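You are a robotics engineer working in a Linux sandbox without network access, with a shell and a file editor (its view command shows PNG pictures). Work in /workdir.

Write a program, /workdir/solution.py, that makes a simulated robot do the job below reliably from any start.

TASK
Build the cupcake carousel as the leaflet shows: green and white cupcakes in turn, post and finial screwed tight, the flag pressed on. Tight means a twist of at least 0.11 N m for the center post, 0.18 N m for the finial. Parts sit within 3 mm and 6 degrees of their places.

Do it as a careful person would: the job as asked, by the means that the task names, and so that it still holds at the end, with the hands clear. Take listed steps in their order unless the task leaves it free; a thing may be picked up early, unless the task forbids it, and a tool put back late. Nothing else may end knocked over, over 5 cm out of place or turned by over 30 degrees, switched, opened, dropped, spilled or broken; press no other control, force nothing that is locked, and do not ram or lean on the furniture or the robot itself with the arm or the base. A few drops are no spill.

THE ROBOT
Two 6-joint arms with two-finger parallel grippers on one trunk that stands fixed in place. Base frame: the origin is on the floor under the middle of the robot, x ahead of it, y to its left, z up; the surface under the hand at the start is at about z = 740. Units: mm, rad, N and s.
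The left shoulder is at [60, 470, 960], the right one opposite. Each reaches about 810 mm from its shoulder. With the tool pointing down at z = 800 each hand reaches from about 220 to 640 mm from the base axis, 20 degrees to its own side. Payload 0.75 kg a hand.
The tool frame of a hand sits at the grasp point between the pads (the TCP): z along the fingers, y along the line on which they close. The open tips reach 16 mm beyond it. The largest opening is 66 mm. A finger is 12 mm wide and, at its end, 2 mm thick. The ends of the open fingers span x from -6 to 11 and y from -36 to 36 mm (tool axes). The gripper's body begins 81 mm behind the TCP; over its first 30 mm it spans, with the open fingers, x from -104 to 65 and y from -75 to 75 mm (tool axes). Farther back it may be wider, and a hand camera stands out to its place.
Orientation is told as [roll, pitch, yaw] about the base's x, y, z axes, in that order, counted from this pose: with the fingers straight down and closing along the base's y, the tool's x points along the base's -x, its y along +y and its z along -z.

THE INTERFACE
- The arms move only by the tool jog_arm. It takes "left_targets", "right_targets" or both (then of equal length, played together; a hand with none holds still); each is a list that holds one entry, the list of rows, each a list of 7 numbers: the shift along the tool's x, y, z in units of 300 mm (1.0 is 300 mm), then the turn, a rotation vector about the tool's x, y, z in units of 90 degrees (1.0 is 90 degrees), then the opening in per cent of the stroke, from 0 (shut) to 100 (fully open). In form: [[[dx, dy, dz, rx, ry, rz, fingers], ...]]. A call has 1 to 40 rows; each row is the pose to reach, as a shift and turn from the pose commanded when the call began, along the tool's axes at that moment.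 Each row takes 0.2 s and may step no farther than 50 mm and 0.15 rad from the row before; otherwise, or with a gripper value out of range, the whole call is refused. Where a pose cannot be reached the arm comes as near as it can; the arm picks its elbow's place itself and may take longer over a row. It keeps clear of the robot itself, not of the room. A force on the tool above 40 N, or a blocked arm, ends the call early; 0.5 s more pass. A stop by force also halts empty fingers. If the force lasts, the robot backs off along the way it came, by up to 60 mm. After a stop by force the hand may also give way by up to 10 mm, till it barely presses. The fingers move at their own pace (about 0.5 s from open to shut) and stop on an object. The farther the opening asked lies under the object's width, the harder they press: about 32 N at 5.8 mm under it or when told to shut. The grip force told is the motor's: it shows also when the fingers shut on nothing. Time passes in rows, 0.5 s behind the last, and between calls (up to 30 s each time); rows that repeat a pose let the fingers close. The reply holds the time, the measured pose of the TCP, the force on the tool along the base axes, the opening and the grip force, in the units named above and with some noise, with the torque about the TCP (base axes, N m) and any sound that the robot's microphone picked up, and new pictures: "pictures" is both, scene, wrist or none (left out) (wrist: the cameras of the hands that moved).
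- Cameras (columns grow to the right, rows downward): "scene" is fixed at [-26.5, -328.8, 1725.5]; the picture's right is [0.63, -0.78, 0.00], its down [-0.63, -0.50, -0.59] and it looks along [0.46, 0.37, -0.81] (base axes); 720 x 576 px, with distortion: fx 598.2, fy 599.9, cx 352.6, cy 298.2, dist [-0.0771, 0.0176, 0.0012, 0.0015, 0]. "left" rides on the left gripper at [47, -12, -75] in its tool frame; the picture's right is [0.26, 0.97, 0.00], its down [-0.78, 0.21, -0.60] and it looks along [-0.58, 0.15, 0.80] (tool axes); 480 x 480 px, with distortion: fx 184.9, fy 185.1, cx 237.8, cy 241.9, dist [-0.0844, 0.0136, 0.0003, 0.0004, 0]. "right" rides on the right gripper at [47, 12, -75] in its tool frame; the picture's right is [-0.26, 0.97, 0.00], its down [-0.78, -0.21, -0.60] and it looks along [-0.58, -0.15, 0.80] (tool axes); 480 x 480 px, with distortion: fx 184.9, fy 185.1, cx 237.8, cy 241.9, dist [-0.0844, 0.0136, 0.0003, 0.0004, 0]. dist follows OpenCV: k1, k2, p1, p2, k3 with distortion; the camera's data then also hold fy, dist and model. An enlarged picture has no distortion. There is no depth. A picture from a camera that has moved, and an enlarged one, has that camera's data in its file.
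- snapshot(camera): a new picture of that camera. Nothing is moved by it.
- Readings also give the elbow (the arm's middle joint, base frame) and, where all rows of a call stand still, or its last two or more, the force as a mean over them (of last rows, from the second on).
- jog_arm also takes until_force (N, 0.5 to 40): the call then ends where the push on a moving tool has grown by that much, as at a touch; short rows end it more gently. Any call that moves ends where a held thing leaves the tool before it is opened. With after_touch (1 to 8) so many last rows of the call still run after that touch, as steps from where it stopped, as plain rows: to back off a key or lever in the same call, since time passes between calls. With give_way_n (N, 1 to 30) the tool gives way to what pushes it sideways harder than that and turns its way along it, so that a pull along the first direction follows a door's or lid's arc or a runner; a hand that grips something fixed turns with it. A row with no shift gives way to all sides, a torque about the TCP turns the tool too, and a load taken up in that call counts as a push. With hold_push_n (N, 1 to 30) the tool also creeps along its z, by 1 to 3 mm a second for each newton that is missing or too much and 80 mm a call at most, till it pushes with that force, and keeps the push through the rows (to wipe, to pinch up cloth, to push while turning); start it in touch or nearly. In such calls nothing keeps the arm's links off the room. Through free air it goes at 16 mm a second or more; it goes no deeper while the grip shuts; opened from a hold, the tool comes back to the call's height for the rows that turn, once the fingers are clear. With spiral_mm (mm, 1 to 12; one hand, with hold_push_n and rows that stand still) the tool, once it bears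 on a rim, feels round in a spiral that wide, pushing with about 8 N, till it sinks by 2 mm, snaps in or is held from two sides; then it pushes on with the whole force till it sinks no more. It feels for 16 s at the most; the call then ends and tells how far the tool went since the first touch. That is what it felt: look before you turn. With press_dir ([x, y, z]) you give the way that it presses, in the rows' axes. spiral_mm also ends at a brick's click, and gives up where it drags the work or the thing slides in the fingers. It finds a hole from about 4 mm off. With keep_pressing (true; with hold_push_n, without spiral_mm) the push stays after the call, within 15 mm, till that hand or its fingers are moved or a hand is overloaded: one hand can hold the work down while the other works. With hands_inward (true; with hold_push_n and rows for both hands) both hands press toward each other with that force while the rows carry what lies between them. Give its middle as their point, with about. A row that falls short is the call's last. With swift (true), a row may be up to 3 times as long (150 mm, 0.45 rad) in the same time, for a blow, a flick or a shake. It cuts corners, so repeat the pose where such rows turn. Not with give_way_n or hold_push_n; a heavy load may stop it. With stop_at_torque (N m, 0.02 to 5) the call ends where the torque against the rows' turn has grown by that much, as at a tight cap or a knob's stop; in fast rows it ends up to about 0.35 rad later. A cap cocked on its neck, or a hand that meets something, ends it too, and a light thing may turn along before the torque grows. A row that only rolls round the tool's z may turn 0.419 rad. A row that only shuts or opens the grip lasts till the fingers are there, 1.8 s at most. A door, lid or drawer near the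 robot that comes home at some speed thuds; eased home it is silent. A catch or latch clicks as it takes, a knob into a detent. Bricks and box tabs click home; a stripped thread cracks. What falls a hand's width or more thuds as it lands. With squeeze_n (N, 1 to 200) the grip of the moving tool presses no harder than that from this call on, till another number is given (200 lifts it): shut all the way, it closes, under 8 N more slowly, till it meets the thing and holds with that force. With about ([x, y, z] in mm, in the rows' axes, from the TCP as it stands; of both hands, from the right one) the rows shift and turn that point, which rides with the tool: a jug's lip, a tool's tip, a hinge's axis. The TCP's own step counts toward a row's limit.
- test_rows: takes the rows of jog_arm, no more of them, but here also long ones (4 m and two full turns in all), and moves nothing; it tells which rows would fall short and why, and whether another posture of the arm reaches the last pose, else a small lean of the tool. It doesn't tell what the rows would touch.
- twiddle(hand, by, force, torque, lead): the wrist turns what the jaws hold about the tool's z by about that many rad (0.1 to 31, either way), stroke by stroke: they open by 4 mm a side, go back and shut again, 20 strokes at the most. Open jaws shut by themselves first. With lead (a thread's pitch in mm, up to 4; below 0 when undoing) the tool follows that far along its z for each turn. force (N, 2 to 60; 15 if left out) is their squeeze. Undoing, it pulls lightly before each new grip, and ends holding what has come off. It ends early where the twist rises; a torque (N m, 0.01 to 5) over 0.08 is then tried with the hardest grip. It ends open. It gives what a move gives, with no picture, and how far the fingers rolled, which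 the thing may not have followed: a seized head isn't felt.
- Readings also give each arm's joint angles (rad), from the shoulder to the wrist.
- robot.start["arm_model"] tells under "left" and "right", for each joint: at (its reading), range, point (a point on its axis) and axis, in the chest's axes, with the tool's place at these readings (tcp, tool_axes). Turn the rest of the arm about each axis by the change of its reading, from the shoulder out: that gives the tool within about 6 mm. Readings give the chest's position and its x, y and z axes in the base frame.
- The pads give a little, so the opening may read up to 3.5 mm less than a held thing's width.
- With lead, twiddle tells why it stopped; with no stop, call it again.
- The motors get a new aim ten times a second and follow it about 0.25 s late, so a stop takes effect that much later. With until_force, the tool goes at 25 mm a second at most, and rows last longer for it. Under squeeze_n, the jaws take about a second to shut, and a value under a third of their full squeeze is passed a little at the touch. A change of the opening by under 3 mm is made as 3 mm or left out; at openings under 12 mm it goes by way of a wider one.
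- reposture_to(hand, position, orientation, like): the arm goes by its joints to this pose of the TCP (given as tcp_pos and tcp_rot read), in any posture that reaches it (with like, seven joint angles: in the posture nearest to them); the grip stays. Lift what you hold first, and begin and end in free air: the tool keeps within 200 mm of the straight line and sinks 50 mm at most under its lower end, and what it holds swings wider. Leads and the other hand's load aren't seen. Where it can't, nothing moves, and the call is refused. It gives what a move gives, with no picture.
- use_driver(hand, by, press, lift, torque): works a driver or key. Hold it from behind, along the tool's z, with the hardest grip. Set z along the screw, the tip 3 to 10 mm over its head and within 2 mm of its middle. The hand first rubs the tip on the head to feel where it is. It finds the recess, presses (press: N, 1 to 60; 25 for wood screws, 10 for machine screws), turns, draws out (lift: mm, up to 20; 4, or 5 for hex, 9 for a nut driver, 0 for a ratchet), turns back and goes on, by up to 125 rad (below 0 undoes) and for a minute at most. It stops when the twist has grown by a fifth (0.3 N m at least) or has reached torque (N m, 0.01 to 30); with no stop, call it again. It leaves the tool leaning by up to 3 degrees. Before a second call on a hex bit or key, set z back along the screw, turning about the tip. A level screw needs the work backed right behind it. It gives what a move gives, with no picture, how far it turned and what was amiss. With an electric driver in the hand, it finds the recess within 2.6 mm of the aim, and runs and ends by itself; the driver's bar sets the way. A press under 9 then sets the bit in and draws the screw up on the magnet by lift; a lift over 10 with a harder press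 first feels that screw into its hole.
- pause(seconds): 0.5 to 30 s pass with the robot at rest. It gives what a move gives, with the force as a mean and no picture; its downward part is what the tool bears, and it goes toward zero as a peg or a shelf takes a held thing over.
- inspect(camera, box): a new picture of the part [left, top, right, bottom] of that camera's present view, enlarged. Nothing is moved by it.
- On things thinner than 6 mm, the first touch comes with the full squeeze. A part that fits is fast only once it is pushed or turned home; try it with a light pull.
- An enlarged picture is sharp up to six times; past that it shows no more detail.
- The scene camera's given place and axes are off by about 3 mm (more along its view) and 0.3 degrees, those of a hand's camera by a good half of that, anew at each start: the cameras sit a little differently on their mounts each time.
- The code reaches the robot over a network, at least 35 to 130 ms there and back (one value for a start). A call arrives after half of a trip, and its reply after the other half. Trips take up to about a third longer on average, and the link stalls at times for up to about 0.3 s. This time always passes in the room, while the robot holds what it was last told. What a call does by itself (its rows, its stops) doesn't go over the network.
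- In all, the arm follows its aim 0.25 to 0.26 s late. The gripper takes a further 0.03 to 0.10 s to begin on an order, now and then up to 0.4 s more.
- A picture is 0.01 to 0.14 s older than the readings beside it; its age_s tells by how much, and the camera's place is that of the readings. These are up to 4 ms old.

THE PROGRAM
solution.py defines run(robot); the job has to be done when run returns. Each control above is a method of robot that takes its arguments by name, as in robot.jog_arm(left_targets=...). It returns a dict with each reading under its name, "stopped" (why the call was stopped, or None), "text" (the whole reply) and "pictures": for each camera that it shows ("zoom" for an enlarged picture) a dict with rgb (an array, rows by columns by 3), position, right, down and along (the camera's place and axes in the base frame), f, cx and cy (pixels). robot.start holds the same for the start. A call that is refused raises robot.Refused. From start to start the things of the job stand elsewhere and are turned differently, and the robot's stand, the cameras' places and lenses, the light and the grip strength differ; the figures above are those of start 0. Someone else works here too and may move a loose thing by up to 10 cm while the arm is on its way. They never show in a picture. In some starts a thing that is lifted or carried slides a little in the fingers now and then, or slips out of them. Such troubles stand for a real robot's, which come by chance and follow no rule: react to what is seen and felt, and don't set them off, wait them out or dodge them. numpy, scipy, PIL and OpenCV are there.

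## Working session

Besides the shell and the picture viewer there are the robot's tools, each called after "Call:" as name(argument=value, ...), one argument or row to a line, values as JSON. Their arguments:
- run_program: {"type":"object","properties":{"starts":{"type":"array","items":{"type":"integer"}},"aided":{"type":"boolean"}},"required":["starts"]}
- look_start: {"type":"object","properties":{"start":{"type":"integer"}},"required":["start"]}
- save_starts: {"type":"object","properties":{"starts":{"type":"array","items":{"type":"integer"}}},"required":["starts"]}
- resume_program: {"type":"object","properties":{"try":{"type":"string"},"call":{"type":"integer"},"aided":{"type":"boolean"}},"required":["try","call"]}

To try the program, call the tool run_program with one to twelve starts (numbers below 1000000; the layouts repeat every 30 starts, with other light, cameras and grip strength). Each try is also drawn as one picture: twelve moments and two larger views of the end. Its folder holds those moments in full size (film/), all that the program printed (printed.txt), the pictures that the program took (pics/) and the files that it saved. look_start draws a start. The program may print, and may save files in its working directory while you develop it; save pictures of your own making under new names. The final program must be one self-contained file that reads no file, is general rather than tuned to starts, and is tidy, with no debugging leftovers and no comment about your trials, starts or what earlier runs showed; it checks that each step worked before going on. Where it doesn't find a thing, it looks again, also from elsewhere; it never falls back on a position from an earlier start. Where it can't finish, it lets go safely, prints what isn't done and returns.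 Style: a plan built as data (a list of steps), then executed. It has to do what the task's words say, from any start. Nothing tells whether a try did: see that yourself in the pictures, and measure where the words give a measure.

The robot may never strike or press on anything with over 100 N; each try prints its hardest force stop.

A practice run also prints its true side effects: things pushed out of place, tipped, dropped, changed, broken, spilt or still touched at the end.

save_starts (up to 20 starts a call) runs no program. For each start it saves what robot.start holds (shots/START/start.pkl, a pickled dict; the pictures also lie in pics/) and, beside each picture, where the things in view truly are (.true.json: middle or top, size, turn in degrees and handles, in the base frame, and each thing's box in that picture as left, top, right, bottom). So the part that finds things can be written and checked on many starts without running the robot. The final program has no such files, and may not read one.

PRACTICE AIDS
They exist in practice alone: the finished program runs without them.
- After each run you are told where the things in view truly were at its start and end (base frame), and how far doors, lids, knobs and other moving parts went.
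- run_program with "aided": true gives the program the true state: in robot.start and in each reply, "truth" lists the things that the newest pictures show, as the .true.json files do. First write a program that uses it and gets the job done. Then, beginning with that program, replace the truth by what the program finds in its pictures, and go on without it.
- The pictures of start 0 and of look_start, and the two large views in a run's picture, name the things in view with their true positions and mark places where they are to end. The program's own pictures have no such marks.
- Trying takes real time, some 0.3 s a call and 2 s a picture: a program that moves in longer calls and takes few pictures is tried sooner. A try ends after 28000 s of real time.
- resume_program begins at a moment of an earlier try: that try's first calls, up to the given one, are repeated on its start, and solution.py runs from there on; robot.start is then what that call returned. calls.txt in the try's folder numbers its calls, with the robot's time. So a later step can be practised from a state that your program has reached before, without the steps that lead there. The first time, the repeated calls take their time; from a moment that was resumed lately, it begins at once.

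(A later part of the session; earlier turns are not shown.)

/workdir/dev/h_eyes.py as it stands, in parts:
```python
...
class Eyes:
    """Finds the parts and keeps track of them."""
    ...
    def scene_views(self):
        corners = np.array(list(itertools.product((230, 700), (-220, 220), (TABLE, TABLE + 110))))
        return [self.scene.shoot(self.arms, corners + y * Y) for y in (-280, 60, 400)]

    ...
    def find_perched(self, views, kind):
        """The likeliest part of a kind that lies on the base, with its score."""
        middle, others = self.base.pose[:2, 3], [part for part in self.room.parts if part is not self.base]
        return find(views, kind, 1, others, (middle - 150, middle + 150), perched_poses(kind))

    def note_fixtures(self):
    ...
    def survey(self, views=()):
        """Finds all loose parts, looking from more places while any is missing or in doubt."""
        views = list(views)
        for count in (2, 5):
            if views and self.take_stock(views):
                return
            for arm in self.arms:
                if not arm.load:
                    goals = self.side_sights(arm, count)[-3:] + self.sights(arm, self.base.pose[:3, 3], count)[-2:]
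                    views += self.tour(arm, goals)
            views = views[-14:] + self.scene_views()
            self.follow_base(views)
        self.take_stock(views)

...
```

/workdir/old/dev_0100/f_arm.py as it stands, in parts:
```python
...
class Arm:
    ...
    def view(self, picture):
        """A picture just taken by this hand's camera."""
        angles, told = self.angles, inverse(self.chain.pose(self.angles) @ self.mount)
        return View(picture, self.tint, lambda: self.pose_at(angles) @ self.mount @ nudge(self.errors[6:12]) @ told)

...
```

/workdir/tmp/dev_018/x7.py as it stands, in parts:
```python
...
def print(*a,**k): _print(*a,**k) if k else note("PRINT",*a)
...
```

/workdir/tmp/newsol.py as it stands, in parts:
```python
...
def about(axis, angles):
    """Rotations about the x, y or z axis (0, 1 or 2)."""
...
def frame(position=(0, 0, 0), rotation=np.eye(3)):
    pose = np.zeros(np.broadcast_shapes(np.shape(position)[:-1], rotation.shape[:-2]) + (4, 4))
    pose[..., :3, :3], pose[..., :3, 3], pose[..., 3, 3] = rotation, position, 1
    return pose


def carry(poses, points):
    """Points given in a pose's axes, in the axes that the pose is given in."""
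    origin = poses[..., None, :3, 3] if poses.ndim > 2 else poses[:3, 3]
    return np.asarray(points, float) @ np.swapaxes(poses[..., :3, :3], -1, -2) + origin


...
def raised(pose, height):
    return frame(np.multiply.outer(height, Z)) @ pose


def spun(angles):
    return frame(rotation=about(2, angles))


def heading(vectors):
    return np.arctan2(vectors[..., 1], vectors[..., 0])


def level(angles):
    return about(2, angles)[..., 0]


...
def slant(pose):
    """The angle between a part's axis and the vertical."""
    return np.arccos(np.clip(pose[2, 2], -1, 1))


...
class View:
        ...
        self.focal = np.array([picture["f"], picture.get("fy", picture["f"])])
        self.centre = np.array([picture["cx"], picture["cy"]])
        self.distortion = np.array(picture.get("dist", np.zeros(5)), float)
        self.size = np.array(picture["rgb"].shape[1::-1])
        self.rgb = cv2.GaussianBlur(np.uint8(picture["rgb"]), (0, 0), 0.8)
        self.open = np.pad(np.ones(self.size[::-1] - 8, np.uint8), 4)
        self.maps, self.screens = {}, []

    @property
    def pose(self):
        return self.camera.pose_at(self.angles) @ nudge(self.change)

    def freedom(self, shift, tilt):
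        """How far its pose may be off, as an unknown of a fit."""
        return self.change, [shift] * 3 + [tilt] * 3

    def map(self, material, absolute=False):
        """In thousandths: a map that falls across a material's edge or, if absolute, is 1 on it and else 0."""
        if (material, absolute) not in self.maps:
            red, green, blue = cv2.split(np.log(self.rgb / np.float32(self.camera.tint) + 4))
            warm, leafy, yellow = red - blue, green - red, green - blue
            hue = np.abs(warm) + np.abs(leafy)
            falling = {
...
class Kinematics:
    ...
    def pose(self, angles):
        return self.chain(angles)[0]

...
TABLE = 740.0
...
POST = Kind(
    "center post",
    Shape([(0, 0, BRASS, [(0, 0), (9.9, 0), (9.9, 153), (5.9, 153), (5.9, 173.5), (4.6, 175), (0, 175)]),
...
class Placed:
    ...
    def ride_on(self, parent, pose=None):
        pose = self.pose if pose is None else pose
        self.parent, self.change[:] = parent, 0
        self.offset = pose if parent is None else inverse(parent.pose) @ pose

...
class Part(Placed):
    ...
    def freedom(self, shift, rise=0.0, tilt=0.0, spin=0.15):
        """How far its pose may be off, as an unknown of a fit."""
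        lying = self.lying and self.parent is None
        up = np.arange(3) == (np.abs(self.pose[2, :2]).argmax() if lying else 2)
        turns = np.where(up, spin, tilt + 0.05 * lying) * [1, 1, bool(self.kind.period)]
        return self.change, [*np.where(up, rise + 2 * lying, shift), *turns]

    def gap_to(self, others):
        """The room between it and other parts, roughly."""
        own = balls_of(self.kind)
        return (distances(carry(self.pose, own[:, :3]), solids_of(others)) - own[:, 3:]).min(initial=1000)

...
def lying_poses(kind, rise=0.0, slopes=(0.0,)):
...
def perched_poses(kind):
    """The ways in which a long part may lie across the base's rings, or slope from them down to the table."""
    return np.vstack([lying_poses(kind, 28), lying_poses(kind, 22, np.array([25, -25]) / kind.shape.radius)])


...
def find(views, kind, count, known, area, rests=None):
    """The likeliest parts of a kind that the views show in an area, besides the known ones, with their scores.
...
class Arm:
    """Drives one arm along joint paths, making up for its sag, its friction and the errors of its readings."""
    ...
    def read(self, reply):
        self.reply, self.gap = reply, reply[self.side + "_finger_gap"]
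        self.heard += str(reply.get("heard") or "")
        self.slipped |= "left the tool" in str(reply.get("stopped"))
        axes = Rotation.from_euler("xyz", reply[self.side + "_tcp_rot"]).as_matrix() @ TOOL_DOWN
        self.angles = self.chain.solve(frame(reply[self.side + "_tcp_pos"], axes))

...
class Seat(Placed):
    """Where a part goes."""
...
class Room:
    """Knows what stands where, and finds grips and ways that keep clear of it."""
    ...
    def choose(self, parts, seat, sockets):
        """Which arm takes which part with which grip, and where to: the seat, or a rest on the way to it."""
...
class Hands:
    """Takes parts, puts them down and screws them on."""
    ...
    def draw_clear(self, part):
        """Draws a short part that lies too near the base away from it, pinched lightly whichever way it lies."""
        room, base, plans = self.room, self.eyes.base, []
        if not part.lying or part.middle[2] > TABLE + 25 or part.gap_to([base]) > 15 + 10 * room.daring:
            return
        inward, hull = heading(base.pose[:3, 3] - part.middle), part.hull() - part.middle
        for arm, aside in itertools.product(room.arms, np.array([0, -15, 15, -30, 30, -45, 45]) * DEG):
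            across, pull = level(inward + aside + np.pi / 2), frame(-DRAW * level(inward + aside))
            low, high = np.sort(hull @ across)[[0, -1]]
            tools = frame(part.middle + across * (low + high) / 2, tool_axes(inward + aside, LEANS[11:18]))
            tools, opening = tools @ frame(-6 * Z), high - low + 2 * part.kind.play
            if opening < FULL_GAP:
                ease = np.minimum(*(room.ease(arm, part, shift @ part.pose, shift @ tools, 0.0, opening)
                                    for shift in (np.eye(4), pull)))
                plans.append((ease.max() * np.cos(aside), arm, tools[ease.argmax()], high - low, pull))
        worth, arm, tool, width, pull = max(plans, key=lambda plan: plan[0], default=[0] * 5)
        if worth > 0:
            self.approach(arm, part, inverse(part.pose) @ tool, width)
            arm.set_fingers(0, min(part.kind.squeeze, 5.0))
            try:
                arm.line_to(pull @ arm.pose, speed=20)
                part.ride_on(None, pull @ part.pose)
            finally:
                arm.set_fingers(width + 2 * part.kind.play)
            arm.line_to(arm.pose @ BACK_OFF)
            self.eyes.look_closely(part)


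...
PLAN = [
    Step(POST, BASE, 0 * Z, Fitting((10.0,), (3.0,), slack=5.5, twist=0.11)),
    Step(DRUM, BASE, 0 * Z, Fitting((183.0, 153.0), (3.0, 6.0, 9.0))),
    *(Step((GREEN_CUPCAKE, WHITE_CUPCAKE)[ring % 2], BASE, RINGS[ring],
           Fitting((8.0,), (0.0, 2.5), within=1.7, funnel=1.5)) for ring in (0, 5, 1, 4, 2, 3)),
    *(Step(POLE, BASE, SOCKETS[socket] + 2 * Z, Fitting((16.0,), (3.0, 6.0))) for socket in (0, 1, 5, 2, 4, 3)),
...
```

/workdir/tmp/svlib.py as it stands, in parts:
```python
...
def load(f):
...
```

View /workdir/tmp/a.jpg

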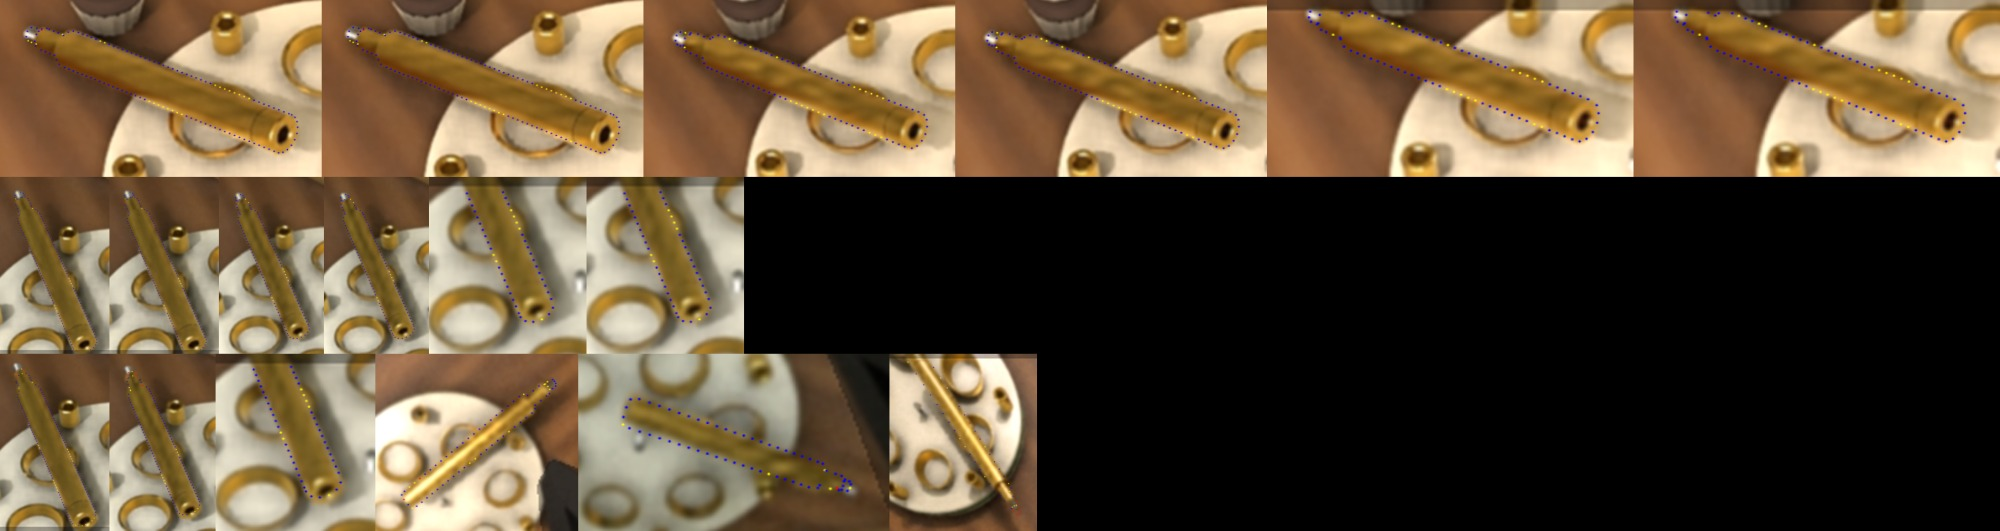

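```bash
cd /workdir && python3 - <<'E'
def sub(f,a,b):
    t=open(f).read(); assert t.count(a)==1,(f,a,t.count(a)); open(f,'w').write(t.replace(a,b))
sub('dev/h_eyes.py','views = views[-14:] + self.scene_views()','views = [view for view in views if view.camera.arm][-14:] + self.scene_views()')
E
cat dev/[a-w]_*.py > tmp/newsol.py; cd tmp; cat > perch3.py <<'E'
from svlib import *
for f in sys.argv[1:]:
    V,known,T=load(f); base=known[0]; tp=[t for t in T if t['name']=='center post'][-1]
    V=[v for v in V if v.camera.name!='scene']+V[-3:]
    mid=base.pose[:2,3]; r=N.find(V,N.POST,1,[],(mid-150,mid+150),N.perched_poses(N.POST))
    print(f,len(V),tp['centre'],tp['tilt'],[(round(float(sc),2),N.carry(p.pose,91*N.Z).round(),int(N.slant(p.pose)/N.DEG),int(N.heading(p.pose[:3,2])/N.DEG),round(float(p.gap_to([base])),1)) for sc,p in r],flush=True)
E
python3 perch3.py sv/017_126_098.pkl sv/017_126_123.pkl sv/017_126_150.pkl sv/017_126_175.pkl sv/017_132_099.pkl sv/017_132_124.pkl sv/017_132_151.pkl sv/017_132_176.pkl
cat > clr.py <<'E'
# planning of draw_clear with the carousel built up to the canopy
from svlib import *
start=pickle.load(open('/workdir/shots/2/start.pkl','rb'))
class R: pass
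r=R(); r.start=start
def setup(bx,by):
    room=N.Room([N.Arm(r,s) for s in('left','right')]); eyes=N.Eyes(r,room); hands=N.Hands(room,eyes)
    for a in room.arms: a.angles=a.parking
    b=eyes.base=N.Part(N.BASE,N.frame([bx,by,760],N.about(2,rng.uniform(0,1)))); b.done=True; room.parts=[b]
    for st in N.PLAN[:15]:
        p=N.Part(st.kind,b.pose@N.frame(st.place)); p.ride_on(b); p.done=True; room.parts.append(p)
    room.free_spots=np.array([(x,y,740) for x in range(280,460,20) for y in range(-420,400,20)],float)
    return room,eyes,hands,b
class Stop(Exception): pass
rng=np.random.default_rng(1)
for bx,by in ((495,-50),(445,50),(550,50)):
  for ang in (-140,180,-100,140):
    out=[]
    for hd in (0,45,90,135,180):
        room,eyes,hands,b=setup(bx,by); d=N.level(ang*N.DEG)
        rest=N.spun((ang+hd)*N.DEG)@N.lying_poses(N.FINIAL)[0]; R0=128
        while True:
            f=N.Part(N.FINIAL,N.frame([bx,by,0]+d*R0)@rest)
            if f.gap_to([b])>1.5: break
            R0+=1
        room.parts.append(f); seat=N.Seat(N.frame(N.PLAN[15].place),room.parts[1],N.PLAN[15].fitting)
        def can():
            try: a,p,g,s=room.choose([f],seat,[]); return 'S' if s is seat else 'r'
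            except N.Hemmed: return '-'
        before=can(); got=[]
        def app(arm,part,grip,w): got.append((arm.side[0],int(np.arccos(-(part.pose@grip)[2,2])/N.DEG),int(w))); arm.set_fingers=lambda *a:None; arm.line_to=lambda *a,**k:None
        hands.approach=app; eyes.look_closely=lambda p:None; t=time.time(); hands.draw_clear(f); t=time.time()-t
        out.append('%s%s%s'%(before,got[0] if got else 'NONE',can()))
    print(bx,by,ang,*out,'%.1fs'%t,flush=True)
E
timeout 500 python3 clr.py
```

```text
sv/017_126_098.pkl 11 [445.0, 142.0, 773.0] 107 [(0.72, array([449., 144., 771.]), 107, 108, -2.8)]
sv/017_126_123.pkl 14 [445.0, 142.0, 773.0] 107 [(0.75, array([452., 148., 765.]), 107, 109, -5.5)]
sv/017_126_150.pkl 11 [445.0, 142.0, 773.0] 107 [(0.7, array([449., 143., 772.]), 107, 108, -1.4)]
sv/017_126_175.pkl 14 [445.0, 142.0, 773.0] 107 [(0.71, array([450., 144., 770.]), 107, 108, -3.1)]
sv/017_132_099.pkl 11 [467.0, 121.0, 778.0] 90 [(0.63, array([474., 109., 776.]), 98, 83, -4.5)]
sv/017_132_124.pkl 14 [467.0, 121.0, 778.0] 90 [(0.65, array([475., 112., 774.]), 97, 83, -5.1)]
sv/017_132_151.pkl 11 [467.0, 121.0, 778.0] 90 [(0.64, array([474.,  87., 772.]), 78, -96, -12.7)]
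sv/017_132_176.pkl 14 [467.0, 121.0, 778.0] 90 [(0.63, array([475., 114., 777.]), 90, 85, -0.9)]
495 -50 -140 SNONES -('r', 30, 40)S -('r', 30, 40)S -('r', 29, 35)r -('r', 29, 35)r 0.1s
495 -50 180 S('l', 30, 27)S -('l', 37, 37)S -('r', 30, 38)S -('l', 29, 37)r -('r', 37, 35)r 0.1s
495 -50 -100 S('r', 30, 27)S -('r', 37, 37)S -('r', 37, 38)S -('r', 29, 37)r -('r', 37, 27)r 0.1s
495 -50 140 S('l', 37, 32)S -('l', 37, 35)S -('l', 37, 40)S -('l', 37, 40)r -('l', 37, 32)r 0.1s
445 50 -140 S('r', 37, 26)S -('r', 30, 40)S -('r', 30, 40)S -('r', 29, 35)r -('r', 29, 37)r 0.1s
445 50 180 SNONES -NONE- -NONE- -NONE- -('l', 22, 37)- 0.1s
445 50 -100 S('r', 37, 27)S -('r', 37, 37)S -('r', 37, 38)S -('r', 29, 37)r -('r', 30, 27)r 0.1s
445 50 140 S('l', 30, 32)S -('l', 30, 35)S -NONE- -NONE- -('l', 29, 37)r 0.1s
550 50 -140 S('r', 37, 32)S -('r', 37, 40)S -('r', 37, 40)r -('r', 29, 35)r -('r', 29, 32)r 0.1s
550 50 180 S('l', 30, 27)S -('l', 30, 37)S -('l', 30, 38)r -('l', 37, 37)r -('l', 30, 27)r 0.1s
550 50 -100 S('r', 30, 27)S -('r', 30, 37)S -('r', 37, 38)S -('r', 29, 37)r -('r', 29, 32)r 0.1s
550 50 140 S('l', 37, 32)S -('l', 37, 35)S -('l', 29, 40)S -('l', 37, 40)r -('l', 37, 35)r 0.1s
```

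```bash
cd /workdir && python3 - <<'E'
def sub(f,a,b):
    t=open(f).read(); assert t.count(a)==1,(f,a,t.count(a)); open(f,'w').write(t.replace(a,b))
sub('dev/e_find.py','''        turns = np.where(up, spin, tilt + 0.05 * lying) * [1, 1, bool(self.kind.period)]
''','''        turns = np.where(up, spin, tilt + lying * (0.15 if self.perched else 0.05)) * [1, 1, bool(self.kind.period)]
''')
sub('dev/e_find.py','''    @property
    def middle(self):''','''    @property
    def perched(self):
        """Whether it lies on something other than the table."""
        return self.lying and self.middle[2] > TABLE + 25

    @property
    def middle(self):''')
sub('dev/i_hands.py','if not part.lying or part.middle[2] > TABLE + 25 or part','if not part.lying or part.perched or part')
sub('dev/h_eyes.py','''        return find(views, kind, 1, others, (middle - 150, middle + 150), perched_poses(kind))
''','''        found = find(views, kind, 1, others, (middle - 150, middle + 150), perched_poses(kind))
        for _, part in found:
            part.ride_on(None, raised(part.pose, np.clip(-part.gap_to([self.base]), 0, 5)))
        return found
''')
E
cat dev/[a-w]_*.py > tmp/newsol.py; cd tmp; python3 perch3.py sv/017_126_098.pkl sv/017_126_123.pkl sv/017_126_150.pkl sv/017_126_175.pkl sv/017_132_099.pkl sv/017_132_124.pkl sv/017_132_151.pkl sv/017_132_176.pkl; ls sv | wc -l; ls sv | tr '\n' ' '
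```

```text
sv/017_126_098.pkl 11 [445.0, 142.0, 773.0] 107 [(0.72, array([449., 144., 771.]), 107, 108, -2.7)]
sv/017_126_123.pkl 14 [445.0, 142.0, 773.0] 107 [(0.75, array([451., 148., 765.]), 107, 108, -5.4)]
sv/017_126_150.pkl 11 [445.0, 142.0, 773.0] 107 [(0.69, array([449., 143., 772.]), 107, 108, -1.4)]
sv/017_126_175.pkl 14 [445.0, 142.0, 773.0] 107 [(0.71, array([450., 144., 771.]), 107, 108, -3.0)]
sv/017_132_099.pkl 11 [467.0, 121.0, 778.0] 90 [(0.63, array([474., 109., 777.]), 98, 83, -4.1)]
sv/017_132_124.pkl 14 [467.0, 121.0, 778.0] 90 [(0.67, array([475., 113., 775.]), 96, 84, -3.8)]
sv/017_132_151.pkl 11 [467.0, 121.0, 778.0] 90 [(0.64, array([474.,  87., 772.]), 78, -96, -12.5)]
sv/017_132_176.pkl 14 [467.0, 121.0, 778.0] 90 [(0.64, array([475., 114., 777.]), 91, 85, -1.0)]
133
013_12_061.pkl 013_2_062.pkl 013_2_465.pkl 013_31_063.pkl 013_31_417.pkl 013_31_507.pkl 013_33_067.pkl 013_33_756.pkl 013_35_062.pkl 013_35_422.pkl 013_39_062.pkl 013_39_505.pkl 013_39_678.pkl 013_41_061.pkl 013_44_061.pkl 013_44_1109.pkl 013_44_432.pkl 013_48_061.pkl 013_4_062.pkl 013_4_456.pkl 013_6_061.pkl 013_8_062.pkl 014_30_061.pkl 014_30_245.pkl 014_32_062.pkl 014_32_461.pkl 014_33_067.pkl 014_33_669.pkl 014_34_061.pkl 014_34_352.pkl 014_36_062.pkl 014_37_061.pkl 014_37_358.pkl 014_38_061.pkl 014_42_061.pkl 014_42_723.pkl 014_43_061.pkl 014_43_289.pkl 014_44_061.pkl 014_46_063.pkl 014_49_061.pkl 014_49_496.pkl 015_40_061.pkl 015_45_060.pkl 015_47_061.pkl 015_47_413.pkl 015_60_061.pkl 015_60_391.pkl 015_61_062.pkl 015_61_449.pkl 015_61_532.pkl 015_63_061.pkl 015_63_642.pkl 015_65_061.pkl 015_65_406.pkl 015_67_062.pkl 015_67_389.pkl 015_67_655.pkl 015_69_062.pkl 015_69_623.pkl 015_71_062.pkl 015_74_062.pkl 015_78_062.pkl 016_102_062.pkl 016_102_083.pkl 016_102_120.pkl 016_102_145.pkl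 016_102_175.pkl 016_103_061.pkl 016_103_082.pkl 016_103_107.pkl 016_103_142.pkl 016_103_167.pkl 016_106_062.pkl 016_106_265.pkl 016_106_365.pkl 016_106_470.pkl 016_106_602.pkl 016_108_062.pkl 016_108_277.pkl 016_108_335.pkl 016_108_370.pkl 016_108_433.pkl 016_109_062.pkl 016_109_293.pkl 016_109_387.pkl 016_109_492.pkl 016_109_551.pkl 016_90_061.pkl 016_90_253.pkl 016_90_322.pkl 016_90_422.pkl 016_90_457.pkl 016_92_062.pkl 016_92_088.pkl 016_92_116.pkl 016_92_146.pkl 016_92_176.pkl 016_93_061.pkl 016_93_252.pkl 016_93_352.pkl 016_93_530.pkl 016_93_696.pkl 016_94_061.pkl 016_94_087.pkl 016_94_101.pkl 016_94_137.pkl 016_94_161.pkl 016_96_062.pkl 016_96_098.pkl 016_96_128.pkl 016_96_158.pkl 016_96_188.pkl 016_98_062.pkl 016_98_098.pkl 016_98_415.pkl 016_98_503.pkl 016_98_577.pkl 016_99_062.pkl 016_99_248.pkl 016_99_450.pkl 016_99_512.pkl 016_99_717.pkl 017_126_061.pkl 017_126_098.pkl 017_126_123.pkl 017_126_150.pkl 017_126_175.pkl 017_132_061.pkl 017_132_099.pkl 017_132_124.pkl 017_132_151.pkl 017_132_176.pkl 
```

```bash
cd /workdir && python3 - <<'E'
def sub(f,a,b):
    t=open(f).read(); assert t.count(a)==1,(f,a,t.count(a)); open(f,'w').write(t.replace(a,b))
sub('dev/e_find.py','''    """The ways in which a long part may lie across the base's rings, or slope from them down to the table."""
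    return np.vstack([lying_poses(kind, 28), lying_poses(kind, 22, np.array([25, -25]) / kind.shape.radius)])
''','''    """Groups of the ways in which a long part may lie across the base's rings, or slope down from them."""
    end_for_end = frame(2 * kind.shape.middle, about(0, np.pi))
    groups = [lying_poses(kind, rise, [drop / kind.shape.radius]) for rise, drop in ((26, 13), (22, 25))]
    return [lying_poses(kind, 28)] + [np.vstack([poses, poses @ end_for_end]) for poses in groups]
''')
sub('dev/h_eyes.py','''        """The likeliest part of a kind that lies on the base, with its score."""''','''        """Parts of a kind that may lie on the base, with their scores."""''')
sub('dev/h_eyes.py','''        found = find(views, kind, 1, others, (middle - 150, middle + 150), perched_poses(kind))
''','''        found = [pair for rests in perched_poses(kind)
                 for pair in find(views, kind, 1, others, (middle - 150, middle + 150), rests)]
''')
E
cat dev/[a-w]_*.py > tmp/newsol.py; cd tmp; cat > perch3.py <<'E'
from svlib import *
for f in sys.argv[1:]:
    V,known,T=load(f); base=known[0]; tp=[t for t in T if t['name']=='center post'][-1]
    V=[v for v in V if v.camera.name!='scene']+V[-3:]
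    e=N.Eyes.__new__(N.Eyes); e.room=N.Room([]); e.room.parts=known; e.base=base; t=time.time()
    r=sorted(e.find_perched(V,N.POST),key=lambda x:-x[0])
    print(f,len(V),tp['centre'],tp['tilt'],'%.0fs'%(time.time()-t),[(round(float(sc),2),N.carry(p.pose,91*N.Z).round().astype(int).tolist(),int(N.slant(p.pose)/N.DEG),int(N.heading(p.pose[:3,2])/N.DEG),round(float(p.gap_to([base])),1)) for sc,p in r],flush=True)
E
python3 perch3.py sv/017_126_098.pkl sv/017_126_123.pkl sv/017_126_150.pkl sv/017_126_175.pkl > o1.txt & python3 perch3.py sv/017_132_099.pkl sv/017_132_124.pkl sv/017_132_151.pkl sv/017_132_176.pkl > o2.txt; wait; cat o1.txt o2.txt
```

```text
sv/017_126_098.pkl 11 [445.0, 142.0, 773.0] 107 6s [(0.72, [449, 144, 774], 107, 108, -0.0), (0.56, [453, 139, 775], 101, 112, -0.1), (0.51, [455, 142, 770], 100, 113, -5.6)]
sv/017_126_123.pkl 14 [445.0, 142.0, 773.0] 107 6s [(0.75, [451, 148, 770], 107, 108, -2.1), (0.67, [454, 147, 769], 104, 110, -4.9), (0.5, [456, 145, 767], 101, 113, -8.4)]
sv/017_126_150.pkl 11 [445.0, 142.0, 773.0] 107 5s [(0.69, [449, 143, 774], 107, 108, -0.0), (0.56, [454, 141, 773], 101, 112, -1.9), (0.5, [456, 140, 770], 99, 113, -5.1)]
sv/017_126_175.pkl 14 [445.0, 142.0, 773.0] 107 5s [(0.71, [450, 144, 774], 107, 108, -0.0), (0.64, [453, 141, 773], 102, 111, -1.7), (0.55, [455, 142, 770], 100, 113, -5.3)]
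sv/017_132_099.pkl 11 [467.0, 121.0, 778.0] 90 5s [(0.72, [475, 118, 778], 91, 85, 0.0), (0.69, [475, 116, 779], 86, 86, -0.8), (0.63, [474, 109, 781], 98, 83, 0.0)]
sv/017_132_124.pkl 14 [467.0, 121.0, 778.0] 90 5s [(0.77, [475, 119, 778], 91, 85, 0.0), (0.76, [475, 118, 778], 92, 85, 0.4), (0.68, [475, 117, 778], 95, 84, 0.0)]
sv/017_132_151.pkl 11 [467.0, 121.0, 778.0] 90 4s [(0.71, [474, 117, 779], 91, 85, 1.1), (0.69, [475, 115, 778], 85, 86, -2.0), (0.64, [474, 87, 777], 78, -96, -7.5)]
sv/017_132_176.pkl 14 [467.0, 121.0, 778.0] 90 5s [(0.74, [475, 118, 778], 91, 85, 0.0), (0.73, [475, 118, 779], 92, 84, 0.6), (0.65, [475, 118, 778], 96, 84, 0.0)]
```

```bash
cd /workdir; md5sum solution.py tmp/solution_018.py; ls dev; cat build.sh; wc -l dev/*.py; ls; diff -r tmp/dev_018 dev | head -300
```

```text
79e81168f9f78a9dbd6d3cf77c297471  solution.py
79e81168f9f78a9dbd6d3cf77c297471  tmp/solution_018.py
a_geom.py
b_vision.py
c_kin.py
d_parts.py
dbg.py
e_find.py
f_arm.py
fake.py
g_plan.py
h_eyes.py
i_hands.py
j_job.py
mock.py
mont.py
x1.py
x2.py
x3.py
x4.py
x5.py
x6.py
x7.py
x8.py
x9.py
x_hook.py
x_lib.py
x_lib2.py
x_log.py
x_watch.py
#!/bin/bash
# usage: build.sh [dev pieces...]
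cd /workdir; cat dev/[a-w]_*.py > solution.py; for f in "$@"; do cat dev/$f.py >> solution.py; done; python3 -m py_compile solution.py && wc -l solution.py
   111 dev/a_geom.py
   312 dev/b_vision.py
    97 dev/c_kin.py
   116 dev/d_parts.py
    34 dev/dbg.py
   192 dev/e_find.py
   206 dev/f_arm.py
    33 dev/fake.py
   275 dev/g_plan.py
   354 dev/h_eyes.py
   339 dev/i_hands.py
   140 dev/j_job.py
    57 dev/mock.py
    19 dev/mont.py
    27 dev/x1.py
    49 dev/x2.py
    43 dev/x3.py
    48 dev/x4.py
    46 dev/x5.py
    52 dev/x6.py
    13 dev/x7.py
     2 dev/x8.py
    33 dev/x9.py
    87 dev/x_hook.py
    49 dev/x_lib.py
    35 dev/x_lib2.py
    35 dev/x_log.py
     5 dev/x_watch.py
  2809 total
__pycache__
build.sh
dev
note.txt
old
pics
runs
shots
solution.py
start0
tmp
tools_show.py
diff -r tmp/dev_018/e_find.py dev/e_find.py
40a41,45
>     def perched(self):
>         """Whether it lies on something other than the table."""
>         return self.lying and self.middle[2] > TABLE + 25
> 
>     @property
48c53
<         turns = np.where(up, spin, tilt + 0.05 * lying) * [1, 1, bool(self.kind.period)]
---
>         turns = np.where(up, spin, tilt + lying * (0.15 if self.perched else 0.05)) * [1, 1, bool(self.kind.period)]
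115a121,127
> 
> 
> def perched_poses(kind):
>     """Groups of the ways in which a long part may lie across the base's rings, or slope down from them."""
>     end_for_end = frame(2 * kind.shape.middle, about(0, np.pi))
>     groups = [lying_poses(kind, rise, [drop / kind.shape.radius]) for rise, drop in ((26, 13), (22, 25))]
>     return [lying_poses(kind, 28)] + [np.vstack([poses, poses @ end_for_end]) for poses in groups]
diff -r tmp/dev_018/h_eyes.py dev/h_eyes.py
154a155,156
>             if strays and kind in (POST, DRUM, POLE) and sum(score > PLAIN for score, _ in found) < count:
>                 found += self.find_perched(views, kind)
164a167,175
>     def find_perched(self, views, kind):
>         """Parts of a kind that may lie on the base, with their scores."""
>         middle, others = self.base.pose[:2, 3], [part for part in self.room.parts if part is not self.base]
>         found = [pair for rests in perched_poses(kind)
>                  for pair in find(views, kind, 1, others, (middle - 150, middle + 150), rests)]
>         for _, part in found:
>             part.ride_on(None, raised(part.pose, np.clip(-part.gap_to([self.base]), 0, 5)))
>         return found
> 
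204c215
<             views = views[-14:] + self.scene_views()
---
>             views = [view for view in views if view.camera.arm][-14:] + self.scene_views()
diff -r tmp/dev_018/i_hands.py dev/i_hands.py
5c5
< DRAW = 38.0  # how far the rack may be drawn out of the way
---
> DRAW = 38.0  # how far the rack or a part is drawn out of the way
17,18c17,18
<     def approach(self, arm, part, grip):
<         """Brings the open fingers round a part, looking at it on the way."""
---
>     def approach(self, arm, part, grip, width=None):
>         """Brings the open fingers round a part, where it is so wide, looking at it on the way."""
20c20
<         arm.opening = min(kind.width + 2 * kind.play, FULL_GAP)
---
>         arm.opening = min((width or kind.width) + 2 * kind.play, FULL_GAP)
312a313,339
> 
>     def draw_clear(self, part):
>         """Draws a short part that lies too near the base away from it, pinched lightly whichever way it lies."""
>         room, base, plans = self.room, self.eyes.base, []
>         if not part.lying or part.perched or part.gap_to([base]) > 15 + 10 * room.daring:
>             return
>         inward, hull = heading(base.pose[:3, 3] - part.middle), part.hull() - part.middle
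>         for arm, aside in itertools.product(room.arms, np.array([0, -15, 15, -30, 30, -45, 45]) * DEG):
>             across, pull = level(inward + aside + np.pi / 2), frame(-DRAW * level(inward + aside))
>             low, high = np.sort(hull @ across)[[0, -1]]
>             tools = frame(part.middle + across * (low + high) / 2, tool_axes(inward + aside, LEANS[11:18]))
>             tools, opening = tools @ frame(-6 * Z), high - low + 2 * part.kind.play
>             if opening < FULL_GAP:
>                 ease = np.minimum(*(room.ease(arm, part, shift @ part.pose, shift @ tools, 0.0, opening)
>                                     for shift in (np.eye(4), pull)))
>                 plans.append((ease.max() * np.cos(aside), arm, tools[ease.argmax()], high - low, pull))
>         worth, arm, tool, width, pull = max(plans, key=lambda plan: plan[0], default=[0] * 5)
>         if worth > 0:
>             self.approach(arm, part, inverse(part.pose) @ tool, width)
>             arm.set_fingers(0, min(part.kind.squeeze, 5.0))
>             try:
>                 arm.line_to(pull @ arm.pose, speed=20)
>                 part.ride_on(None, pull @ part.pose)
>             finally:
>                 arm.set_fingers(width + 2 * part.kind.play)
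>             arm.line_to(arm.pose @ BACK_OFF)
>             self.eyes.look_closely(part)
diff -r tmp/dev_018/j_job.py dev/j_job.py
65a66
>                         self.hands.draw_clear(part)
```

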